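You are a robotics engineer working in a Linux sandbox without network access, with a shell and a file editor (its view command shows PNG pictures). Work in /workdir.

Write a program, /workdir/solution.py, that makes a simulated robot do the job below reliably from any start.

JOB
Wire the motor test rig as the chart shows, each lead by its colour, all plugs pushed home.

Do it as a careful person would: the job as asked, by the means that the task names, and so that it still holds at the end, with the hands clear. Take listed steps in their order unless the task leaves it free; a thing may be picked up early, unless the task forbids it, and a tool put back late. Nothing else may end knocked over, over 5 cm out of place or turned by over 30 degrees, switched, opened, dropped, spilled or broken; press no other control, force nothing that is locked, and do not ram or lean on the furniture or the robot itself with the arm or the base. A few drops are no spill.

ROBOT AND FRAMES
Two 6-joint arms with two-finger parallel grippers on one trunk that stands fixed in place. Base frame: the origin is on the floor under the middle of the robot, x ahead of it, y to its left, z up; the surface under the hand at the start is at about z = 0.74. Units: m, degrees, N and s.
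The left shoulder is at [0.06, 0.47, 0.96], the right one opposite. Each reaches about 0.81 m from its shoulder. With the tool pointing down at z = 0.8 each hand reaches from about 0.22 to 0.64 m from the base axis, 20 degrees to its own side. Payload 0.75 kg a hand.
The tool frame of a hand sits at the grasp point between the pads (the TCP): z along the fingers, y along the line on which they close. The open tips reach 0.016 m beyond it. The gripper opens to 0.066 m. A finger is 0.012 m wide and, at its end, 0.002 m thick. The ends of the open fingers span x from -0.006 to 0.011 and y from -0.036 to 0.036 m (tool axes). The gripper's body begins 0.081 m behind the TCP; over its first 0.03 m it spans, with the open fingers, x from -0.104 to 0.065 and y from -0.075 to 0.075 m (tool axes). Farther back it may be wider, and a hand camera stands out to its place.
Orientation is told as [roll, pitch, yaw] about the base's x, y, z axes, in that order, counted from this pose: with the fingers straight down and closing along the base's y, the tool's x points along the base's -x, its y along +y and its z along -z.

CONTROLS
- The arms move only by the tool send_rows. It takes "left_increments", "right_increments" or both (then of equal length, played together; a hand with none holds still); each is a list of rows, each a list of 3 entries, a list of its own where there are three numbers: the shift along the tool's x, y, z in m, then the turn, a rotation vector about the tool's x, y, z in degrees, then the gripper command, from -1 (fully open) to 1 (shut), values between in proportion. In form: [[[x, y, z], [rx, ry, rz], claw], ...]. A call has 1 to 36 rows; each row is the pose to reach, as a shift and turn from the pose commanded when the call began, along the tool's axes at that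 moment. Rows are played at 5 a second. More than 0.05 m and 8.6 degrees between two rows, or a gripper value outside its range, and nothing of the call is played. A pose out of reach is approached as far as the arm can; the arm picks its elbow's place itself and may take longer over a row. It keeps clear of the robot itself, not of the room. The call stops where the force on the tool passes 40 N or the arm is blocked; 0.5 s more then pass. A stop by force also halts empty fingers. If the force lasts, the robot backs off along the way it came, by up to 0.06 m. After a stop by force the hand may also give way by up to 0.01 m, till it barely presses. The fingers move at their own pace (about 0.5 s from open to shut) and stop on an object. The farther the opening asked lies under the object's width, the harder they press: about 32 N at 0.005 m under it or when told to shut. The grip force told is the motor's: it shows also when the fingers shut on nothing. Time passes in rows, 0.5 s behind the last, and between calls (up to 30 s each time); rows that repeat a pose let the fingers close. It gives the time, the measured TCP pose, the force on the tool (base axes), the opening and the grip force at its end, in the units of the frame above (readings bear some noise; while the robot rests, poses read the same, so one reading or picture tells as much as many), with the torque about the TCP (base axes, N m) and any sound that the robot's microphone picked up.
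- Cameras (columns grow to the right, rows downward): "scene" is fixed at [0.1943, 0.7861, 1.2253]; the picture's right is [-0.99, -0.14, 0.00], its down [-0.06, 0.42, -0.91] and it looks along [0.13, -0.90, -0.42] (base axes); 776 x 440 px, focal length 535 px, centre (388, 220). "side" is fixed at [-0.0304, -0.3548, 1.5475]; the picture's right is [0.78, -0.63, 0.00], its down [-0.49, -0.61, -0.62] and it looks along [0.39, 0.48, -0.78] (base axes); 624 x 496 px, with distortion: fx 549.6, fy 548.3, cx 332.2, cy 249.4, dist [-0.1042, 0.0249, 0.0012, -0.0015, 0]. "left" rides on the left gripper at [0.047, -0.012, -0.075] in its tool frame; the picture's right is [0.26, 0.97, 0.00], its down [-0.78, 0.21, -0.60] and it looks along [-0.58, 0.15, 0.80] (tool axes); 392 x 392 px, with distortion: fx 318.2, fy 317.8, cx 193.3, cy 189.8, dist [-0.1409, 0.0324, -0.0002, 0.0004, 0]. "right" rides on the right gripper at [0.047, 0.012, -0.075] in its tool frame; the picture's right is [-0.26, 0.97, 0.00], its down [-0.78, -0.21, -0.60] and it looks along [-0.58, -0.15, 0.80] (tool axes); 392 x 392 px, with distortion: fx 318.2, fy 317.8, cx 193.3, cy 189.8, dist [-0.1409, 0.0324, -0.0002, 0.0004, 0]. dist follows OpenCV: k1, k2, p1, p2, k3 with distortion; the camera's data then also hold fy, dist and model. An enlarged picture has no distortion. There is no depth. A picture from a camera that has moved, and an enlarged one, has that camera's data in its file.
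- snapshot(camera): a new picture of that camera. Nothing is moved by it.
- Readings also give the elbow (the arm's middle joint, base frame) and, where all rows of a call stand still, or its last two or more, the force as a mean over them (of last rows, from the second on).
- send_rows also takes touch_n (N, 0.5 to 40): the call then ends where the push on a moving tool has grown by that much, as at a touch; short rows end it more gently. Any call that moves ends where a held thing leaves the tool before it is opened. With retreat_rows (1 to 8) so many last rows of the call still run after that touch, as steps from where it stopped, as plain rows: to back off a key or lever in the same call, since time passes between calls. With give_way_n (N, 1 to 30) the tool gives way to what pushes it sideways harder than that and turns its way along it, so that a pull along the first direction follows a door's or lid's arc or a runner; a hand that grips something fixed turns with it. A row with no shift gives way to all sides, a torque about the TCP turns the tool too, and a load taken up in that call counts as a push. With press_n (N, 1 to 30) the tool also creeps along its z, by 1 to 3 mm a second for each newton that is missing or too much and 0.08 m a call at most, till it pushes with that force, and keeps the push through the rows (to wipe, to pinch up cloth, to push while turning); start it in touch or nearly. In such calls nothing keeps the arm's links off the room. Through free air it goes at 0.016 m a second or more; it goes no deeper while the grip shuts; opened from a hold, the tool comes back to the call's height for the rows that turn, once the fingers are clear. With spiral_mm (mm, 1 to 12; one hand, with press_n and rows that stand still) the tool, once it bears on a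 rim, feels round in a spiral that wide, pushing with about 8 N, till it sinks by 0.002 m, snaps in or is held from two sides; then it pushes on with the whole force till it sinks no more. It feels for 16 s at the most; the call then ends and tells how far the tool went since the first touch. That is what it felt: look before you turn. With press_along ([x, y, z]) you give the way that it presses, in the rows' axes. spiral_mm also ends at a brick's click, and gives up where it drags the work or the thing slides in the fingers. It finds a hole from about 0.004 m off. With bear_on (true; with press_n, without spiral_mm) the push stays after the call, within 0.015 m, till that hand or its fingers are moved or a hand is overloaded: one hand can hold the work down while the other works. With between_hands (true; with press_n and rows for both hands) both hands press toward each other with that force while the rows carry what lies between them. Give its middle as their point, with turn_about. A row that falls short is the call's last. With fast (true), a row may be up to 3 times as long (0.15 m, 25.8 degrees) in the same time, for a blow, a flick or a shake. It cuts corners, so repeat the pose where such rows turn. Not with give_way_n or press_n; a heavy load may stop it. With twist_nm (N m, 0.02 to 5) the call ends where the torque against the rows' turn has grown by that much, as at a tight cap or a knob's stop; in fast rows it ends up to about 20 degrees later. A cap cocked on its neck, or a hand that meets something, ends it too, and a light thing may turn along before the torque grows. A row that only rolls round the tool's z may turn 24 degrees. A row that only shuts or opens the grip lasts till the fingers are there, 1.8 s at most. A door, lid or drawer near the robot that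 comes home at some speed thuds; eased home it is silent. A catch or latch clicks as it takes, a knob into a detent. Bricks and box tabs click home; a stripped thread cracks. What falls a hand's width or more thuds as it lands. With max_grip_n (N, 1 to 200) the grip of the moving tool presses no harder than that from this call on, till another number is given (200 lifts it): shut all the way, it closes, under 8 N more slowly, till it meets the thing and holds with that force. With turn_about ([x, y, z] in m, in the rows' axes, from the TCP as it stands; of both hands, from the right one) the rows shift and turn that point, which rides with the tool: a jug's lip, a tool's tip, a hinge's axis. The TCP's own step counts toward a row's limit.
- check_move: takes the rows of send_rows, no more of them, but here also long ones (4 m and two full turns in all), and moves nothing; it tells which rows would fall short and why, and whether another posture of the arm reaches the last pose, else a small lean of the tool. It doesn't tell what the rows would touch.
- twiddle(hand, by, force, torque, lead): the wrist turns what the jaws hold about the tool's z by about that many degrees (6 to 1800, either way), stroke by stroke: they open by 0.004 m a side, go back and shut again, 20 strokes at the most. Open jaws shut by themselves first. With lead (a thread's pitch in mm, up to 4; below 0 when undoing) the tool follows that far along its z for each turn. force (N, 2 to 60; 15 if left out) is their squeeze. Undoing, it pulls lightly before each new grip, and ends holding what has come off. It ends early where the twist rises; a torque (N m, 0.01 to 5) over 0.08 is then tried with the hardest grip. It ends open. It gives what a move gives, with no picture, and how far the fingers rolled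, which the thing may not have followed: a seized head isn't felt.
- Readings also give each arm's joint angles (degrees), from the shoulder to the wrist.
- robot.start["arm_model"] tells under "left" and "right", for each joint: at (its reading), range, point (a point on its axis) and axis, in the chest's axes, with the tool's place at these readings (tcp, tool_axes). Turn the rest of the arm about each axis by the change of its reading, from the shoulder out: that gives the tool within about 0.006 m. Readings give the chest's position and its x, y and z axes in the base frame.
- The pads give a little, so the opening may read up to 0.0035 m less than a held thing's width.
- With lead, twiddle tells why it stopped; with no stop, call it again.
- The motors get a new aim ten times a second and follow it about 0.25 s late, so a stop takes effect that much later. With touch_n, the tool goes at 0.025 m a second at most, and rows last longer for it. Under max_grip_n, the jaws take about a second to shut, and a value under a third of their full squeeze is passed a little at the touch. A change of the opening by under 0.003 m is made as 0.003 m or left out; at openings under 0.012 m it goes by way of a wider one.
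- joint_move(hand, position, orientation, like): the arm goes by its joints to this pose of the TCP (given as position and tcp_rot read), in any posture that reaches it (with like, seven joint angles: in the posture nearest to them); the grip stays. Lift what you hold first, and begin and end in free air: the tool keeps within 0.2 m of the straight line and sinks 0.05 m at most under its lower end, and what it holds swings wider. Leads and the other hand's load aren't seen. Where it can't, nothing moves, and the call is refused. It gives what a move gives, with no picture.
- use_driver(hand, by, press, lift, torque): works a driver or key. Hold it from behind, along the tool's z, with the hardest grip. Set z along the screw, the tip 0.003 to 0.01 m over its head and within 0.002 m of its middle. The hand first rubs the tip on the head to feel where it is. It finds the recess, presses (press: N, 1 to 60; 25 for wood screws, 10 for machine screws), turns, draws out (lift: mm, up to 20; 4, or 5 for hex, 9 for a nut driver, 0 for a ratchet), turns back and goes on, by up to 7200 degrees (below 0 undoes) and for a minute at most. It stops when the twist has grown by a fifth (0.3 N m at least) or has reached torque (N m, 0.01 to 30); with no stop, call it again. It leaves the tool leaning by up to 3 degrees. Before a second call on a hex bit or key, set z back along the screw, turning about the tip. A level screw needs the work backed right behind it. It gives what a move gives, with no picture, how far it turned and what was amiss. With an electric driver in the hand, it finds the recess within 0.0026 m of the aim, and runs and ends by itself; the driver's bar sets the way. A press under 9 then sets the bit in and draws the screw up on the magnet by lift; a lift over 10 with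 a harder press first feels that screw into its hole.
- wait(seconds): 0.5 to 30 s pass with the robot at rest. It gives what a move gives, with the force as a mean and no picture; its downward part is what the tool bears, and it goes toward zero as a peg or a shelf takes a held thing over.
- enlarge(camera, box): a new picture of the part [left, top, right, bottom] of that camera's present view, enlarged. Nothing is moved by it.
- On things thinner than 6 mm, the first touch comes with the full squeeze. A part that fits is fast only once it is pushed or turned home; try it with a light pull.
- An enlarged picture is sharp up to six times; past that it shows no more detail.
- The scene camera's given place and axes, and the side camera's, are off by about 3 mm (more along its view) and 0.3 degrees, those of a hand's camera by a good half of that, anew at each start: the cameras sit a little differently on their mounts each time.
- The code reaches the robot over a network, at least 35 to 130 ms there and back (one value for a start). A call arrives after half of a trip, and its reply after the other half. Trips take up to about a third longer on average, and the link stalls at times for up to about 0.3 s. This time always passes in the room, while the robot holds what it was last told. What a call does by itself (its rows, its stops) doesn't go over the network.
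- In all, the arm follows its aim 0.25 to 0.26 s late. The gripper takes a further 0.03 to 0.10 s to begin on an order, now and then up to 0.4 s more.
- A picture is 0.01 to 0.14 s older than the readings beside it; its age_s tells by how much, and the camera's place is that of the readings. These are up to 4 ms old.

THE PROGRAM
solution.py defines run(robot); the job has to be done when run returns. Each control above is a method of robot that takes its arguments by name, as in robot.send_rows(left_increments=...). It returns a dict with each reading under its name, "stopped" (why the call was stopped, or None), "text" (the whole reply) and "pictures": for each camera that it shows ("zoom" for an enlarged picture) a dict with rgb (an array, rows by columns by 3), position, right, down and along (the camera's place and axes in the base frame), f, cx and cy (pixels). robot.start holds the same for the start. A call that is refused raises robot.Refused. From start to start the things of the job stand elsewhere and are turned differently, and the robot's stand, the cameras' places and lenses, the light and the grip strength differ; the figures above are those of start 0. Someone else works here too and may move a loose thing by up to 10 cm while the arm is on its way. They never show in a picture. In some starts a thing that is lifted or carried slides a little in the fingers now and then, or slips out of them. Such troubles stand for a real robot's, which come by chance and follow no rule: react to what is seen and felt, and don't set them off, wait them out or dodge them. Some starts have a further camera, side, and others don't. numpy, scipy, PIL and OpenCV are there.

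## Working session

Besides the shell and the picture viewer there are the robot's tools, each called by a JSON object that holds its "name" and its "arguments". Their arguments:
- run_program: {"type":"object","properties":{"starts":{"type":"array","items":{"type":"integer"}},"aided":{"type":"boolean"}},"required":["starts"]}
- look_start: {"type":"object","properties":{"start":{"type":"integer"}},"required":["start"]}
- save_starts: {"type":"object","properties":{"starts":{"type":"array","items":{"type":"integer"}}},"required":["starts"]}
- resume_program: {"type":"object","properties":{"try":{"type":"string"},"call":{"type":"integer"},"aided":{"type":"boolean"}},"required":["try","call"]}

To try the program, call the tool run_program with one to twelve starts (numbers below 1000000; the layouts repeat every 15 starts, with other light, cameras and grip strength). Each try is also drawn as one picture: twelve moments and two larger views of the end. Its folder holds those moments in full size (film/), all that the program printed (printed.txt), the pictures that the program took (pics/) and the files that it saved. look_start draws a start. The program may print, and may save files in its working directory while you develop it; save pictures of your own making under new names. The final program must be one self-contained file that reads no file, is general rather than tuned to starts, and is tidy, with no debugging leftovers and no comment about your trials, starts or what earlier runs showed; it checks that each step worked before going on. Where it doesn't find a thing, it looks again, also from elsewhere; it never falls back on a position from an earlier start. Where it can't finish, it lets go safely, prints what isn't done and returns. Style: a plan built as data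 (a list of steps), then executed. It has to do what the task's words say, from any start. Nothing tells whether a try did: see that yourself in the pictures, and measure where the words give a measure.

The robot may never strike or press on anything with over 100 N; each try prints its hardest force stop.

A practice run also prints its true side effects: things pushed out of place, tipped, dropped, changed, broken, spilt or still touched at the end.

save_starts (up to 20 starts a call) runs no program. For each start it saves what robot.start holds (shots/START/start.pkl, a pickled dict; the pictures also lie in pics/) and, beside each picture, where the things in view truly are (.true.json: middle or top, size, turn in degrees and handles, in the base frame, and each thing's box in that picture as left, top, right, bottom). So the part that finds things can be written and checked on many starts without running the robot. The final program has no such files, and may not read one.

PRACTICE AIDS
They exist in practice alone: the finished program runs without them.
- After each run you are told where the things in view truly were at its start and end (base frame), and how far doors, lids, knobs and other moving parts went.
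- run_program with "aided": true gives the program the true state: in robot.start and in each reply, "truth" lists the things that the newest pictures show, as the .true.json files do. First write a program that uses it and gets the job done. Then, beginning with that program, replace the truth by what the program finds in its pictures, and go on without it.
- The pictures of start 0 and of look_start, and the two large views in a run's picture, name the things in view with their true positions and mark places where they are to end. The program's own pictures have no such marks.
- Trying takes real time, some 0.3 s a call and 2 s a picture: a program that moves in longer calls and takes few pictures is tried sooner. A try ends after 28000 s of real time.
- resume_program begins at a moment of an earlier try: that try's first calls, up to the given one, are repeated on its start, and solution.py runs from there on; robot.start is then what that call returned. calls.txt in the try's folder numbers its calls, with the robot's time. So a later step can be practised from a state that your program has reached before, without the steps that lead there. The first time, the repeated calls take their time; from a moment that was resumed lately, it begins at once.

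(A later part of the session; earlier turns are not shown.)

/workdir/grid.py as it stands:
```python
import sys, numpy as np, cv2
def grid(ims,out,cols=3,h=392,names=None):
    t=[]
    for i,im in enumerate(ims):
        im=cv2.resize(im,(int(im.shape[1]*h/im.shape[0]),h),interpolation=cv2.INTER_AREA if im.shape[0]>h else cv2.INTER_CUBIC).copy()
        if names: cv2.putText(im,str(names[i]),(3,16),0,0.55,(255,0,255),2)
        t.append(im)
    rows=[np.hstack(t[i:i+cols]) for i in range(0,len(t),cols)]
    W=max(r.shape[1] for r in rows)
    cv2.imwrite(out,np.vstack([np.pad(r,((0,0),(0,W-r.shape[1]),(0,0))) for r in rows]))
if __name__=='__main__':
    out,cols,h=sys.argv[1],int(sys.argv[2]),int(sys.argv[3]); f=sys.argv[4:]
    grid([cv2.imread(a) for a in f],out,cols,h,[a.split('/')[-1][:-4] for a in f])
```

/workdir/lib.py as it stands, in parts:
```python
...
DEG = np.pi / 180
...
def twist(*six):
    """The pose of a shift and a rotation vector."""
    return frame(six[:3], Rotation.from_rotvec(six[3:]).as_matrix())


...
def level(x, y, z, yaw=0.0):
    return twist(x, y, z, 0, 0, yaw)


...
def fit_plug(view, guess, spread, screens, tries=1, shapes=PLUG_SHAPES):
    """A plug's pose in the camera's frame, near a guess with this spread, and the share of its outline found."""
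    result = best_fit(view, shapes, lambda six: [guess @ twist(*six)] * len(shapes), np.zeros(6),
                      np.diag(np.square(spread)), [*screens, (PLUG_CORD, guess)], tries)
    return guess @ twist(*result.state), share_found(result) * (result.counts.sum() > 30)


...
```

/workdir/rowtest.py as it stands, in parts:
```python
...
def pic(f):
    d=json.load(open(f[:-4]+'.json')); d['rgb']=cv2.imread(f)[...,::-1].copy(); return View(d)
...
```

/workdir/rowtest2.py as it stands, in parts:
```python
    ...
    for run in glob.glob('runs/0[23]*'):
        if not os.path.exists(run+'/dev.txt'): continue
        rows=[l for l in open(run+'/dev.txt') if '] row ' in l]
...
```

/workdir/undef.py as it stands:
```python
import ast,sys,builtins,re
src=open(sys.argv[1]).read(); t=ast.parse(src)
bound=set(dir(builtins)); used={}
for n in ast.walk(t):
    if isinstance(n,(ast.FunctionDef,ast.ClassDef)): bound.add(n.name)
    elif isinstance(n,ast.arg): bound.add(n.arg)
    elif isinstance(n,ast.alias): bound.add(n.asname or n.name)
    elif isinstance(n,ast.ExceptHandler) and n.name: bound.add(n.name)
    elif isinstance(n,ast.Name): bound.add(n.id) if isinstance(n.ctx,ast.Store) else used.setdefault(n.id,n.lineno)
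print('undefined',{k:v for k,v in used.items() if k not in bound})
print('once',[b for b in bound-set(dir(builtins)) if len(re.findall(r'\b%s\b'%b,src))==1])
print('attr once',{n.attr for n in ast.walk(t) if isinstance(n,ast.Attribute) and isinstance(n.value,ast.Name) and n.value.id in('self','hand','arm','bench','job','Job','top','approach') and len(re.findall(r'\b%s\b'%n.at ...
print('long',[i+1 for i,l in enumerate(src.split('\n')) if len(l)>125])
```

View /workdir/v/a.png

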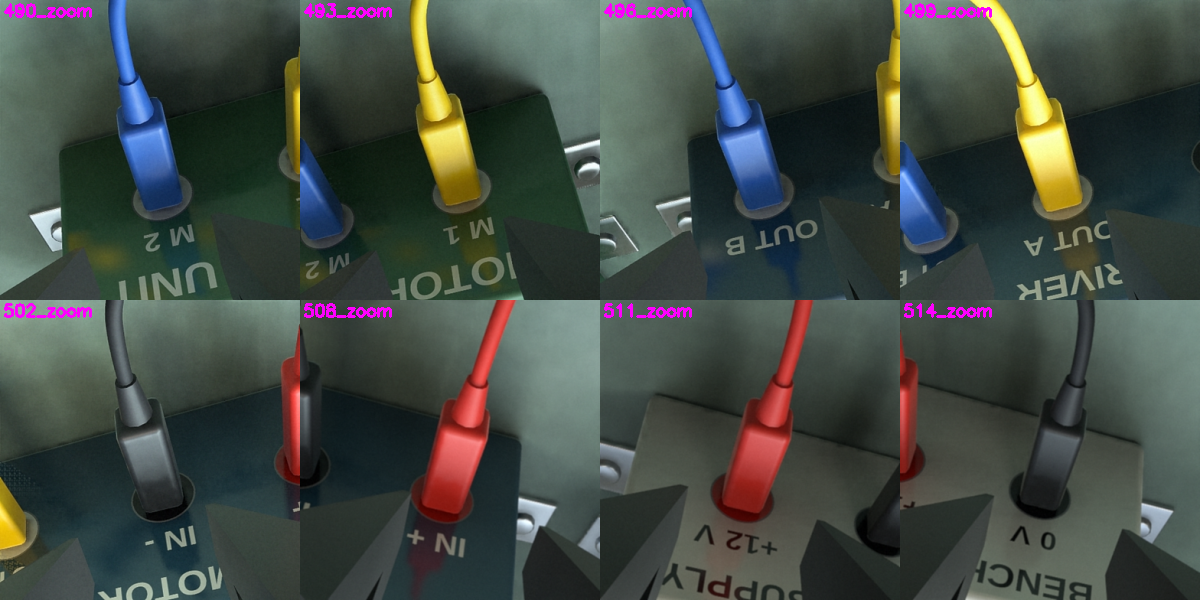

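{"name": "run_program", "arguments": {"starts": [195,199,200,201,202,203,204]}}

```text
start 195: the program ran to its end; ended at 608 s after 370 calls; force stops 0; side effects: none; picture: runs/035_start195/film.png
truly, at the start (base frame, m): black test lead middle [0.238, 0.041, 0.743]; black banana plug middle [0.322, 0.092, 0.746], turned -74.0 degrees; black banana plug middle [0.337, 0.042, 0.746], turned -74.0 degrees; red test lead middle [0.239, 0.265, 0.743]; red banana plug middle [0.337, 0.282, 0.746], turned -95.0 degrees; red banana plug middle [0.332, 0.23, 0.746], turned -95.0 degrees; yellow test lead middle [0.268, -0.193, 0.743]; yellow banana plug middle [0.351, -0.138, 0.746], turned -72.0 degrees; yellow banana plug middle [0.367, -0.187, 0.746], turned -72.0 degrees; blue test lead middle [0.29, -0.096, 0.743]; blue banana plug middle [0.36, -0.026, 0.746], turned -61.0 degrees; blue banana plug middle [0.386, -0.072, 0.746], turned -61.0 degrees; wiring chart middle [0.668, 0.005, 0.873], turned -90.0 degrees
truly, at the end (base frame, m): black test lead middle [0.375, 0.167, 0.76]; black banana plug middle [0.45, 0.267, 0.774], turned -90.0 degrees; black banana plug middle [0.45, 0.064, 0.774], turned -90.0 degrees; red test lead middle [0.36, 0.163, 0.758]; red banana plug middle [0.45, 0.223, 0.774], turned -90.0 degrees; red banana plug middle [0.45, 0.106, 0.774], turned -90.0 degrees; yellow test lead middle [0.367, -0.072, 0.76]; yellow banana plug middle [0.45, 0.016, 0.774], turned -90.0 degrees; yellow banana plug middle [0.45, -0.143, 0.774], turned -90.0 degrees; blue test lead middle [0.366, -0.098, 0.758]; blue banana plug middle [0.45, -0.026, 0.774], turned -90.0 degrees; blue banana plug middle [0.45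, -0.187, 0.774], turned -90.0 degrees; blue resistor block middle [0.362, -0.448, 0.765], turned -90.0 degrees; capacitor block middle [0.362, -0.5, 0.766], turned -90.0 degrees; transistor block middle [0.432, -0.448, 0.766], turned -90.0 degrees; lamp block middle [0.362, -0.552, 0.768], turned -90.0 degrees

start 199: the program ran to its end; ended at 810 s after 463 calls; force stops 0; side effects: none; picture: runs/035_start199/film.png
truly, at the start (base frame, m): black test lead middle [0.253, 0.118, 0.743]; black banana plug middle [0.351, 0.124, 0.746], turned -102.0 degrees; black banana plug middle [0.341, 0.073, 0.746], turned -102.0 degrees; red test lead middle [0.339, 0.166, 0.743]; red banana plug middle [0.437, 0.179, 0.746], turned -98.0 degrees; red banana plug middle [0.43, 0.127, 0.746], turned -98.0 degrees; yellow test lead middle [0.337, -0.229, 0.743]; yellow banana plug middle [0.408, -0.161, 0.746], turned -61.0 degrees; yellow banana plug middle [0.433, -0.207, 0.746], turned -61.0 degrees; blue test lead middle [0.32, 0.009, 0.743]; blue banana plug middle [0.418, -0.002, 0.746], turned -112.0 degrees; blue banana plug middle [0.398, -0.051, 0.746], turned -112.0 degrees; wiring chart middle [0.654, 0.028, 0.873], turned -96.0 degrees; blue resistor block middle [0.362, -0.448, 0.765], turned -90.0 degrees; transistor block middle [0.432, -0.448, 0.766], turned -90.0 degrees; capacitor block middle [0.362, -0.5, 0.766], turned -90.0 degrees
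truly, at the end (base frame, m): black test lead middle [0.374, 0.165, 0.765]; black banana plug middle [0.45, 0.267, 0.774], turned -89.0 degrees; black banana plug middle [0.45, 0.064, 0.774], turned -90.0 degrees; red test lead middle [0.359, 0.165, 0.758]; red banana plug middle [0.45, 0.223, 0.774], turned -90.0 degrees; red banana plug middle [0.45, 0.106, 0.774], turned -90.0 degrees; yellow test lead middle [0.364, -0.069, 0.761]; yellow banana plug middle [0.45, 0.016, 0.774], turned -90.0 degrees; yellow banana plug middle [0.45, -0.143, 0.774], turned -90.0 degrees; blue test lead middle [0.369, -0.098, 0.76]; blue banana plug middle [0.45, -0.026, 0.774], turned -90.0 degrees; blue banana plug middle [0.45, -0.187, 0.774], turned -90.0 degrees; blue resistor block middle [0.362, -0.448, 0.765], turned -90.0 degrees; capacitor block middle [0.362, -0.5, 0.766], turned -90.0 degrees; transistor block middle [0.432, -0.448, 0.766], turned -90.0 degrees; lamp block middle [0.362, -0.552, 0.768], turned -90.0 degrees

start 200: the program ran to its end; ended at 705 s after 451 calls; force stops 0; side effects: none; picture: runs/035_start200/film.png
truly, at the start (base frame, m): black test lead middle [0.276, 0.104, 0.743]; black banana plug middle [0.342, 0.177, 0.746], turned -57.0 degrees; black banana plug middle [0.37, 0.133, 0.746], turned -57.0 degrees; red test lead middle [0.296, 0.279, 0.743]; red banana plug middle [0.374, 0.34, 0.746], turned -67.0 degrees; red banana plug middle [0.394, 0.292, 0.746], turned -67.0 degrees; yellow test lead middle [0.276, -0.077, 0.743]; yellow banana plug middle [0.357, -0.02, 0.746], turned -70.0 degrees; yellow banana plug middle [0.375, -0.069, 0.746], turned -70.0 degrees; blue test lead middle [0.335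, 0.001, 0.745]; blue banana plug middle [0.423, 0.045, 0.746], turned -83.0 degrees; blue banana plug middle [0.43, -0.006, 0.746], turned -83.0 degrees; wiring chart middle [0.651, 0.085, 0.873], turned -84.0 degrees; blue resistor block middle [0.362, -0.348, 0.765], turned -90.0 degrees; transistor block middle [0.432, -0.348, 0.766], turned -90.0 degrees; capacitor block middle [0.362, -0.4, 0.766], turned -90.0 degrees
truly, at the end (base frame, m): black test lead middle [0.373, 0.266, 0.765]; black banana plug middle [0.45, 0.367, 0.774], turned -90.0 degrees; black banana plug middle [0.45, 0.164, 0.774], turned -90.0 degrees; red test lead middle [0.359, 0.264, 0.758]; red banana plug middle [0.45, 0.323, 0.774], turned -90.0 degrees; red banana plug middle [0.45, 0.206, 0.774], turned -90.0 degrees; yellow test lead middle [0.365, 0.036, 0.759]; yellow banana plug middle [0.45, 0.116, 0.774], turned -90.0 degrees; yellow banana plug middle [0.45, -0.043, 0.774], turned -90.0 degrees; blue test lead middle [0.366, -0.009, 0.758]; blue banana plug middle [0.45, 0.074, 0.774], turned -90.0 degrees; blue banana plug middle [0.45, -0.087, 0.774], turned -90.0 degrees; capacitor block middle [0.362, -0.4, 0.766], turned -90.0 degrees; blue resistor block middle [0.362, -0.348, 0.765], turned -90.0 degrees; lamp block middle [0.362, -0.452, 0.768], turned -90.0 degrees; block holder middle [0.397, -0.4, 0.748], turned -90.0 degrees
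Step connect red: the left hand is held up.

start 201: the program ran to its end; ended at 737 s after 474 calls; force stops 0; side effects: none; picture: runs/035_start201/film.png
truly, at the start (base frame, m): black test lead middle [0.309, 0.064, 0.743]; black banana plug middle [0.393, 0.115, 0.746], turned -74.0 degrees; black banana plug middle [0.408, 0.065, 0.746], turned -74.0 degrees; red test lead middle [0.255, 0.175, 0.743]; red banana plug middle [0.345, 0.214, 0.746], turned -82.0 degrees; red banana plug middle [0.353, 0.162, 0.746], turned -82.0 degrees; yellow test lead middle [0.246, -0.106, 0.743]; yellow banana plug middle [0.343, -0.126, 0.746], turned -117.0 degrees; yellow banana plug middle [0.32, -0.172, 0.746], turned -117.0 degrees; blue test lead middle [0.311, -0.069, 0.744]; blue banana plug middle [0.387, -0.006, 0.746], turned -66.0 degrees; blue banana plug middle [0.408, -0.053, 0.746], turned -66.0 degrees; wiring chart middle [0.653, 0.001, 0.873], turned -92.0 degrees; blue resistor block middle [0.362, -0.448, 0.765], turned -90.0 degrees; transistor block middle [0.432, -0.448, 0.766], turned -90.0 degrees; capacitor block middle [0.362, -0.5, 0.766], turned -90.0 degrees
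truly, at the end (base frame, m): black test lead middle [0.374, 0.165, 0.763]; black banana plug middle [0.45, 0.267, 0.774], turned -90.0 degrees; black banana plug middle [0.45, 0.064, 0.774], turned -90.0 degrees; red test lead middle [0.36, 0.164, 0.758]; red banana plug middle [0.45, 0.223, 0.774], turned -90.0 degrees; red banana plug middle [0.45, 0.106, 0.774], turned -90.0 degrees; yellow test lead middle [0.365, -0.061, 0.759]; yellow banana plug middle [0.45, 0.016, 0.774], turned -90.0 degrees; yellow banana plug middle [0.45, -0.143, 0.774], turned -90.0 degrees; blue test lead middle [0.365, -0.107, 0.758]; blue banana plug middle [0.45, -0.026, 0.774], turned -90.0 degrees; blue banana plug middle [0.45, -0.187, 0.774], turned -90.0 degrees; blue resistor block middle [0.362, -0.448, 0.765], turned -90.0 degrees; capacitor block middle [0.362, -0.5, 0.766], turned -90.0 degrees; transistor block middle [0.432, -0.448, 0.766], turned -90.0 degrees; lamp block middle [0.362, -0.552, 0.768], turned -90.0 degrees

start 202: the program ran to its end; ended at 3576 s after 1675 calls; force stops 0; side effects: none; picture: runs/035_start202/film.png
truly, at the start (base frame, m): black test lead middle [0.327, 0.051, 0.743]; black banana plug middle [0.411, 0.103, 0.746], turned -74.0 degrees; black banana plug middle [0.425, 0.052, 0.746], turned -73.0 degrees; red test lead middle [0.319, 0.209, 0.743]; red banana plug middle [0.417, 0.223, 0.746], turned -98.0 degrees; red banana plug middle [0.41, 0.171, 0.746], turned -98.0 degrees; yellow test lead middle [0.317, -0.251, 0.743]; yellow banana plug middle [0.402, -0.2, 0.746], turned -75.0 degrees; yellow banana plug middle [0.416, -0.25, 0.746], turned -75.0 degrees; blue test lead middle [0.343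, 0.013, 0.744]; blue banana plug middle [0.439, -0.016, 0.746], turned -123.0 degrees; blue banana plug middle [0.409, -0.059, 0.746], turned -120.0 degrees; wiring chart middle [0.705, -0.032, 0.873], turned -92.0 degrees; blue resistor block middle [0.412, -0.498, 0.765], turned -90.0 degrees; transistor block middle [0.482, -0.498, 0.766], turned -90.0 degrees; capacitor block middle [0.412, -0.55, 0.766], turned -90.0 degrees
truly, at the end (base frame, m): black test lead middle [0.426, 0.114, 0.758]; black banana plug middle [0.5, 0.217, 0.774], turned -90.0 degrees; black banana plug middle [0.5, 0.014, 0.774], turned -90.0 degrees; red test lead middle [0.41, 0.114, 0.758]; red banana plug middle [0.5, 0.173, 0.774], turned -90.0 degrees; red banana plug middle [0.5, 0.056, 0.774], turned -90.0 degrees; yellow test lead middle [0.415, -0.112, 0.758]; yellow banana plug middle [0.5, -0.034, 0.774], turned -90.0 degrees; yellow banana plug middle [0.5, -0.193, 0.774], turned -90.0 degrees; blue test lead middle [0.415, -0.151, 0.761]; blue banana plug middle [0.5, -0.076, 0.774], turned -90.0 degrees; blue banana plug middle [0.5, -0.237, 0.774], turned -90.0 degrees; transistor block middle [0.482, -0.498, 0.766], turned -90.0 degrees; block holder middle [0.447, -0.55, 0.748], turned -90.0 degrees; yellow resistor block middle [0.482, -0.602, 0.765], turned -90.0 degrees
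Step connect blue: the plug sits badly in the fingers.
Step connect blue: the fingers closed on too much.
Step connect blue: the fingers closed on too much.
Step connect blue: the left hand is held up.
Step connect blue: the fingers closed on too much.
Step connect blue: the fingers closed on too much.
Step connect blue: the fingers closed on too much.
Step connect blue: the left hand is held up.
Step connect blue: the left hand is held up.
Step connect blue: the fingers closed on too much.
Step connect blue: the left hand is held up.
Step connect blue: the fingers closed on too much.
Step connect blue: the fingers closed on too much.
Step connect blue: the fingers closed on too much.
Step connect blue: the fingers closed on too much.
Step connect blue: the fingers closed on too much.
Step connect blue: the fingers closed on too little.

start 203: the program ran to its end; ended at 740 s after 441 calls; force stops 0; side effects: none; picture: runs/035_start203/film.png
truly, at the start (base frame, m): black test lead middle [0.311, 0.049, 0.743]; black banana plug middle [0.385, 0.115, 0.746], turned -64.0 degrees; black banana plug middle [0.408, 0.068, 0.746], turned -64.0 degrees; red test lead middle [0.314, 0.158, 0.743]; red banana plug middle [0.397, 0.213, 0.746], turned -72.0 degrees; red banana plug middle [0.413, 0.163, 0.746], turned -72.0 degrees; yellow test lead middle [0.284, -0.211, 0.743]; yellow banana plug middle [0.383, -0.217, 0.746], turned -109.0 degrees; yellow banana plug middle [0.366, -0.266, 0.746], turned -109.0 degrees; blue test lead middle [0.327, -0.044, 0.743]; blue banana plug middle [0.414, 0.004, 0.746], turned -77.0 degrees; blue banana plug middle [0.425, -0.047, 0.746], turned -77.0 degrees; wiring chart middle [0.669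, 0.003, 0.873], turned -91.0 degrees
truly, at the end (base frame, m): black test lead middle [0.374, 0.115, 0.763]; black banana plug middle [0.45, 0.217, 0.774], turned -90.0 degrees; black banana plug middle [0.45, 0.014, 0.774], turned -90.0 degrees; red test lead middle [0.359, 0.116, 0.759]; red banana plug middle [0.45, 0.173, 0.774], turned -90.0 degrees; red banana plug middle [0.45, 0.056, 0.774], turned -90.0 degrees; yellow test lead middle [0.368, -0.123, 0.76]; yellow banana plug middle [0.45, -0.034, 0.774], turned -90.0 degrees; yellow banana plug middle [0.45, -0.193, 0.774], turned -90.0 degrees; blue test lead middle [0.366, -0.15, 0.758]; blue banana plug middle [0.45, -0.076, 0.774], turned -90.0 degrees; blue banana plug middle [0.45, -0.237, 0.774], turned -90.0 degrees; blue resistor block middle [0.362, -0.498, 0.765], turned -90.0 degrees; capacitor block middle [0.362, -0.55, 0.766], turned -90.0 degrees; transistor block middle [0.432, -0.498, 0.766], turned -90.0 degrees; block holder middle [0.397, -0.55, 0.748], turned -90.0 degrees

start 204: the program ran to its end; ended at 733 s after 444 calls; force stops 0; side effects: none; picture: runs/035_start204/film.png
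truly, at the start (base frame, m): black test lead middle [0.32, 0.03, 0.743]; black banana plug middle [0.418, 0.026, 0.746], turned -107.0 degrees; black banana plug middle [0.403, -0.024, 0.746], turned -107.0 degrees; red test lead middle [0.34, 0.114, 0.743]; red banana plug middle [0.439, 0.123, 0.746], turned -100.0 degrees; red banana plug middle [0.43, 0.071, 0.746], turned -100.0 degrees; yellow test lead middle [0.293, -0.253, 0.743]; yellow banana plug middle [0.365, -0.184, 0.746], turned -62.0 degrees; yellow banana plug middle [0.39, -0.23, 0.746], turned -62.0 degrees; blue test lead middle [0.326, -0.114, 0.743]; blue banana plug middle [0.414, -0.069, 0.746], turned -78.0 degrees; blue banana plug middle [0.425, -0.12, 0.746], turned -78.0 degrees; wiring chart middle [0.659, -0.066, 0.873], turned -91.0 degrees; blue resistor block middle [0.362, -0.498, 0.765], turned -90.0 degrees; transistor block middle [0.432, -0.498, 0.766], turned -90.0 degrees; capacitor block middle [0.362, -0.55, 0.766], turned -90.0 degrees
truly, at the end (base frame, m): black test lead middle [0.373, 0.116, 0.764]; black banana plug middle [0.45, 0.217, 0.774], turned -90.0 degrees; black banana plug middle [0.45, 0.014, 0.774], turned -90.0 degrees; red test lead middle [0.36, 0.116, 0.757]; red banana plug middle [0.45, 0.173, 0.774], turned -90.0 degrees; red banana plug middle [0.45, 0.056, 0.774], turned -90.0 degrees; yellow test lead middle [0.365, -0.12, 0.761]; yellow banana plug middle [0.45, -0.034, 0.774], turned -90.0 degrees; yellow banana plug middle [0.45, -0.193, 0.774], turned -90.0 degrees; blue test lead middle [0.369, -0.148, 0.759]; blue banana plug middle [0.45, -0.076, 0.774], turned -90.0 degrees; blue banana plug middle [0.45, -0.237, 0.774],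 turned -90.0 degrees; blue resistor block middle [0.362, -0.498, 0.765], turned -90.0 degrees; capacitor block middle [0.362, -0.55, 0.766], turned -90.0 degrees; transistor block middle [0.432, -0.498, 0.766], turned -90.0 degrees; block holder middle [0.397, -0.55, 0.748], turned -90.0 degrees
```

```bash
cd /workdir && cp v/solution_034_dev.py solution.py && ls runs/035_start202/pics/*zoom.png | sed 's/.*\///; s/_zoom.png//' | sort -n | tr '\n' ' '; python3 grid.py v/a.png 8 165 $(ls runs/035_start202/pics/*zoom.png | awk -F/ '{split($NF,a,"_"); print a[1], $0}' | sort -n | awk 'NR>42 && NR<=98 {print $2}')
```

```text
051 057 063 067 070 073 091 096 102 106 109 112 135 141 147 151 154 157 178 185 190 194 197 200 218 224 229 233 236 239 254 261 266 269 272 276 301 307 312 316 346 352 427 434 496 503 565 572 644 651 659 662 665 668 671 675 679 683 686 692 696 699 767 774 831 838 902 909 973 979 1038 1044 1102 1108 1118 1121 1124 1127 1130 1133 1138 1142 1145 1150 1153 1156 1219 1226 1283 1289 1352 1359 1419 1426 1488 1494 1499 1543 1583 1589 1594 1598 1601 1604 1617 1620 1623 1626 1630 1634 1637 1642 1645 1648 1693 1699 1705 1708 1711 1714 1727 1730 1733 1736 1739 1743 1746 1749 
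```

View /workdir/v/a.png

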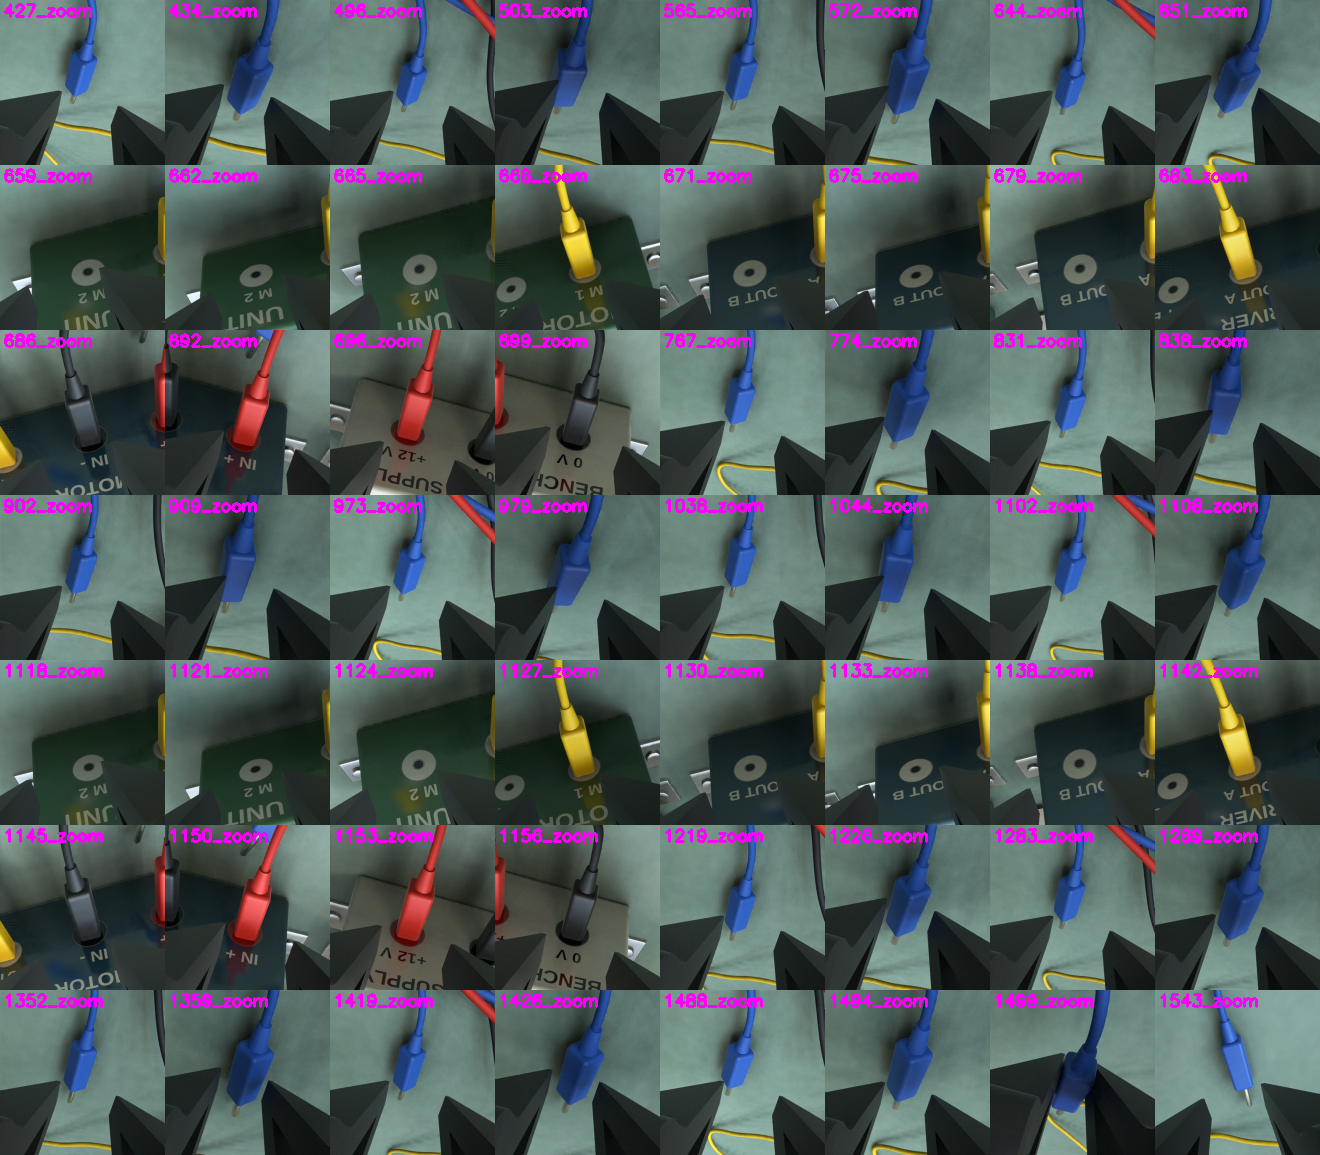

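{"name": "run_program", "arguments": {"starts": [202]}}

```text
start 202: the program ran to its end; ended at 867 s after 495 calls; force stops 0; side effects: none; picture: runs/036_start202/film.png
truly, at the start (base frame, m): black test lead middle [0.327, 0.051, 0.743]; black banana plug middle [0.411, 0.103, 0.746], turned -74.0 degrees; black banana plug middle [0.425, 0.052, 0.746], turned -73.0 degrees; red test lead middle [0.319, 0.209, 0.743]; red banana plug middle [0.417, 0.223, 0.746], turned -98.0 degrees; red banana plug middle [0.41, 0.171, 0.746], turned -98.0 degrees; yellow test lead middle [0.317, -0.251, 0.743]; yellow banana plug middle [0.402, -0.2, 0.746], turned -75.0 degrees; yellow banana plug middle [0.416, -0.25, 0.746], turned -75.0 degrees; blue test lead middle [0.343, 0.013, 0.744]; blue banana plug middle [0.439, -0.016, 0.746], turned -123.0 degrees; blue banana plug middle [0.409, -0.059, 0.746], turned -120.0 degrees; wiring chart middle [0.705, -0.032, 0.873], turned -92.0 degrees; blue resistor block middle [0.412, -0.498, 0.765], turned -90.0 degrees; transistor block middle [0.482, -0.498, 0.766], turned -90.0 degrees; capacitor block middle [0.412, -0.55, 0.766], turned -90.0 degrees
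truly, at the end (base frame, m): black test lead middle [0.434, 0.1, 0.761]; black banana plug middle [0.5, 0.217, 0.774], turned -90.0 degrees; black banana plug middle [0.5, 0.014, 0.774], turned -90.0 degrees; red test lead middle [0.41, 0.116, 0.758]; red banana plug middle [0.5, 0.173, 0.774], turned -90.0 degrees; red banana plug middle [0.5, 0.056, 0.774], turned -90.0 degrees; yellow test lead middle [0.415, -0.113, 0.758]; yellow banana plug middle [0.5, -0.034, 0.774], turned -90.0 degrees; yellow banana plug middle [0.5, -0.193, 0.774], turned -90.0 degrees; blue test lead middle [0.417, -0.158, 0.759]; blue banana plug middle [0.5, -0.076, 0.774], turned -90.0 degrees; blue banana plug middle [0.5, -0.237, 0.774], turned -90.0 degrees; transistor block middle [0.482, -0.498, 0.766], turned -90.0 degrees; block holder middle [0.447, -0.55, 0.748], turned -90.0 degrees; yellow resistor block middle [0.482, -0.602, 0.765], turned -90.0 degrees
Step connect blue: the fingers closed on too little.
Step connect blue: the fingers closed on too little.
```

```bash
cd /workdir && grep -E "width 0.01[2-9]" runs/0[23]*/dev.txt | sed 's/runs\///; s/\/dev.txt//; s/  */ /g' | tr '\n' ';'; echo; grep -E "  cord|width 0.00|FAILED|choose drag" runs/036_start202/dev.txt | cut -c1-150 | sed 's/  */ /g'; cat > rolltest.py <<'EOF'
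from rowtest import *
run='runs/035_start202/pics/'
for n in (346,352,427,434,496,503,565,572,644,651,838,909,979,1044,1488,1494):
    v=pic(run+'%03d_zoom.png'%n)
    cam=v.told; ray=cam[:3,:3]@np.r_[(np.array(v.rgb.shape[1::-1])/2-v.centre)/v.focal,1]
    p=cam[:3,3]+ray*(0.747-cam[2,3])/ray[2]
    out=[]
    for roll in (0,15,30,45,-30,-15):
        best=(0,None)
        for dy in(-10,0,10):
            yaw=np.arctan2(cam[1,0],cam[0,0])+np.pi/2*1+dy*DEG
            for flip in(0,np.pi):
                ax=cam[:3,2]
                if np.cos(yaw+flip)*ax[0]+np.sin(yaw+flip)*ax[1]<0: continue
                g=level(*p,yaw+flip+15*DEG*0)@twist(0,0,0,roll*DEG,0,0)
                pose,s=fit_plug(v,inv(cam)@g,np.array([.005,.005,.006,2*DEG,6*DEG,9*DEG]),[],tries=3)
                if s>best[0]: best=(s,pose)
        out.append('%d:%.2f'%(roll,best[0]))
    print(n,*out)
EOF
python3 rolltest.py
```

```text
025_start106:[499 793s] width 0.0154;025_start106:[509 810s] width 0.0157;025_start106:[519 829s] width 0.0157;025_start106:[554 882s] width 0.0157;025_start106:[566 903s] width 0.0157;025_start106:[579 926s] width 0.0157;025_start106:[616 980s] width 0.0157;025_start106:[627 1000s] width 0.0154;025_start106:[637 1019s] width 0.0154;025_start106:[673 1074s] width 0.0157;025_start106:[686 1097s] width 0.0154;025_start106:[696 1114s] width 0.0157;
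[153 249s] choose drag [-103.3 181.9] -8 ('5.4 r[0.0, 0.0, 0.0] left tilt 10 along -39', [0.0, 0.0], [-24.0, 36.0])
[155 257s] cord [1. 0.] votes 2.00 4
[161 267s] width 0.0021
[350 589s] choose drag [-70.8 55.1] 67 ('-18.0 r[14.0, 0.0, 6.0] right tilt 25 along -53', [0.0, 0.0], [-48.0, -48.0])
[352 606s] cord [0. 0.] votes 2.50 6
[366 628s] FAILED connect ['blue'] the fingers closed on too little
[376 651s] choose drag [-66.2 51.9] 61 ('-13.1 r[14.0, 0.0, 0.0] right tilt 25 along -39', [0.0, 0.0], [-48.0, -48.0])
[378 663s] cord [0. 0.] votes 1.50 4
[393 684s] FAILED connect ['blue'] the fingers closed on too little
[404 706s] choose drag [-74.5 53.3] 76 ('-7.8 r[0.0, 0.0, 7.8] right tilt 10 along -121', [0.0, 0.0], [24.0, -72.0])
[406 716s] cord [2. 0.] votes 1.00 4
[416 731s] width 0.0013
346 0:0.43 15:0.66 30:0.76 45:0.84 -30:0.93 -15:0.61
352 0:0.59 15:0.59 30:0.59 45:0.71 -30:0.77 -15:0.47
427 0:0.59 15:0.56 30:0.79 45:0.99 -30:0.80 -15:0.58
434 0:0.51 15:0.47 30:0.70 45:0.95 -30:0.66 -15:0.67
496 0:0.54 15:0.52 30:0.83 45:1.00 -30:0.78 -15:0.57
503 0:0.52 15:0.52 30:0.57 45:0.59 -30:0.63 -15:0.83
565 0:0.42 15:0.45 30:0.74 45:0.89 -30:0.90 -15:0.44
572 0:0.41 15:0.42 30:0.57 45:0.77 -30:0.82 -15:0.48
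644 0:0.47 15:0.46 30:0.79 45:0.99 -30:0.77 -15:0.57
651 0:0.48 15:0.55 30:0.55 45:0.97 -30:0.68 -15:0.50
838 0:0.51 15:0.64 30:0.58 45:0.58 -30:0.56 -15:0.70
909 0:0.49 15:0.46 30:0.60 45:0.63 -30:0.61 -15:0.83
979 0:0.41 15:0.43 30:0.48 45:0.59 -30:0.62 -15:0.45
1044 0:0.61 15:0.54 30:0.60 45:0.54 -30:0.63 -15:0.70
1488 0:0.49 15:0.48 30:0.55 45:0.87 -30:0.92 -15:0.46
1494 0:0.41 15:0.41 30:0.56 45:0.79 -30:0.75 -15:0.54
```

```bash
cd /workdir && ls && cp v/solution_034.py solution.py && python3 undef.py solution.py; wc solution.py; awk 'length>120' solution.py | wc -l; grep -n -i -E "dev|debug|trial|start [0-9]|open\(|pickle|imwrite|np\.save|truth" solution.py | head -30
```

```text
an1.py
an2.py
an3.py
an4.py
an5.py
an6.py
ba.py
ba2.py
base_x.py
biasan.py
blk.py
brief.sh
build.sh
chall.py
chtest.py
col2.py
cordtest.py
dettest.py
e10.py
e11.py
e12.py
e2.py
e3.py
e4.py
e5.py
e6.py
e7.py
e8.py
e9.py
ease.py
ease2.py
ed.py
ell.py
fing.py
fr.py
geo.py
grid.py
hang.py
kin.py
kin2.py
lagan.py
lay.py
lay2.py
lib.py
missan.py
mont.py
pic.py
pics
pressan.py
probe_an.py
probe_body.py
reltest.py
replay.py
revtest.py
rolltest.py
rows.pkl
rowtest.py
rowtest2.py
runs
seat2.py
seat3.py
seatan.py
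seg.sh
shots
snapan.py
solution.py
src
start0
survtest.py
t1.py
t10.py
t11.py
t12.py
t2.py
t3.py
t4.py
t5.py
t6.py
t7.py
t8.py
t9.py
topan.py
toprgb.py
tplug.py
tr.py
trow.py
undef.py
v
vis0.py
undefined {}
once []
attr once set()
long []
 1567 10353 83649 solution.py
0
1199:    def is_open(self):
1419:        if not all(approach.is_open() for approach in approaches):
```

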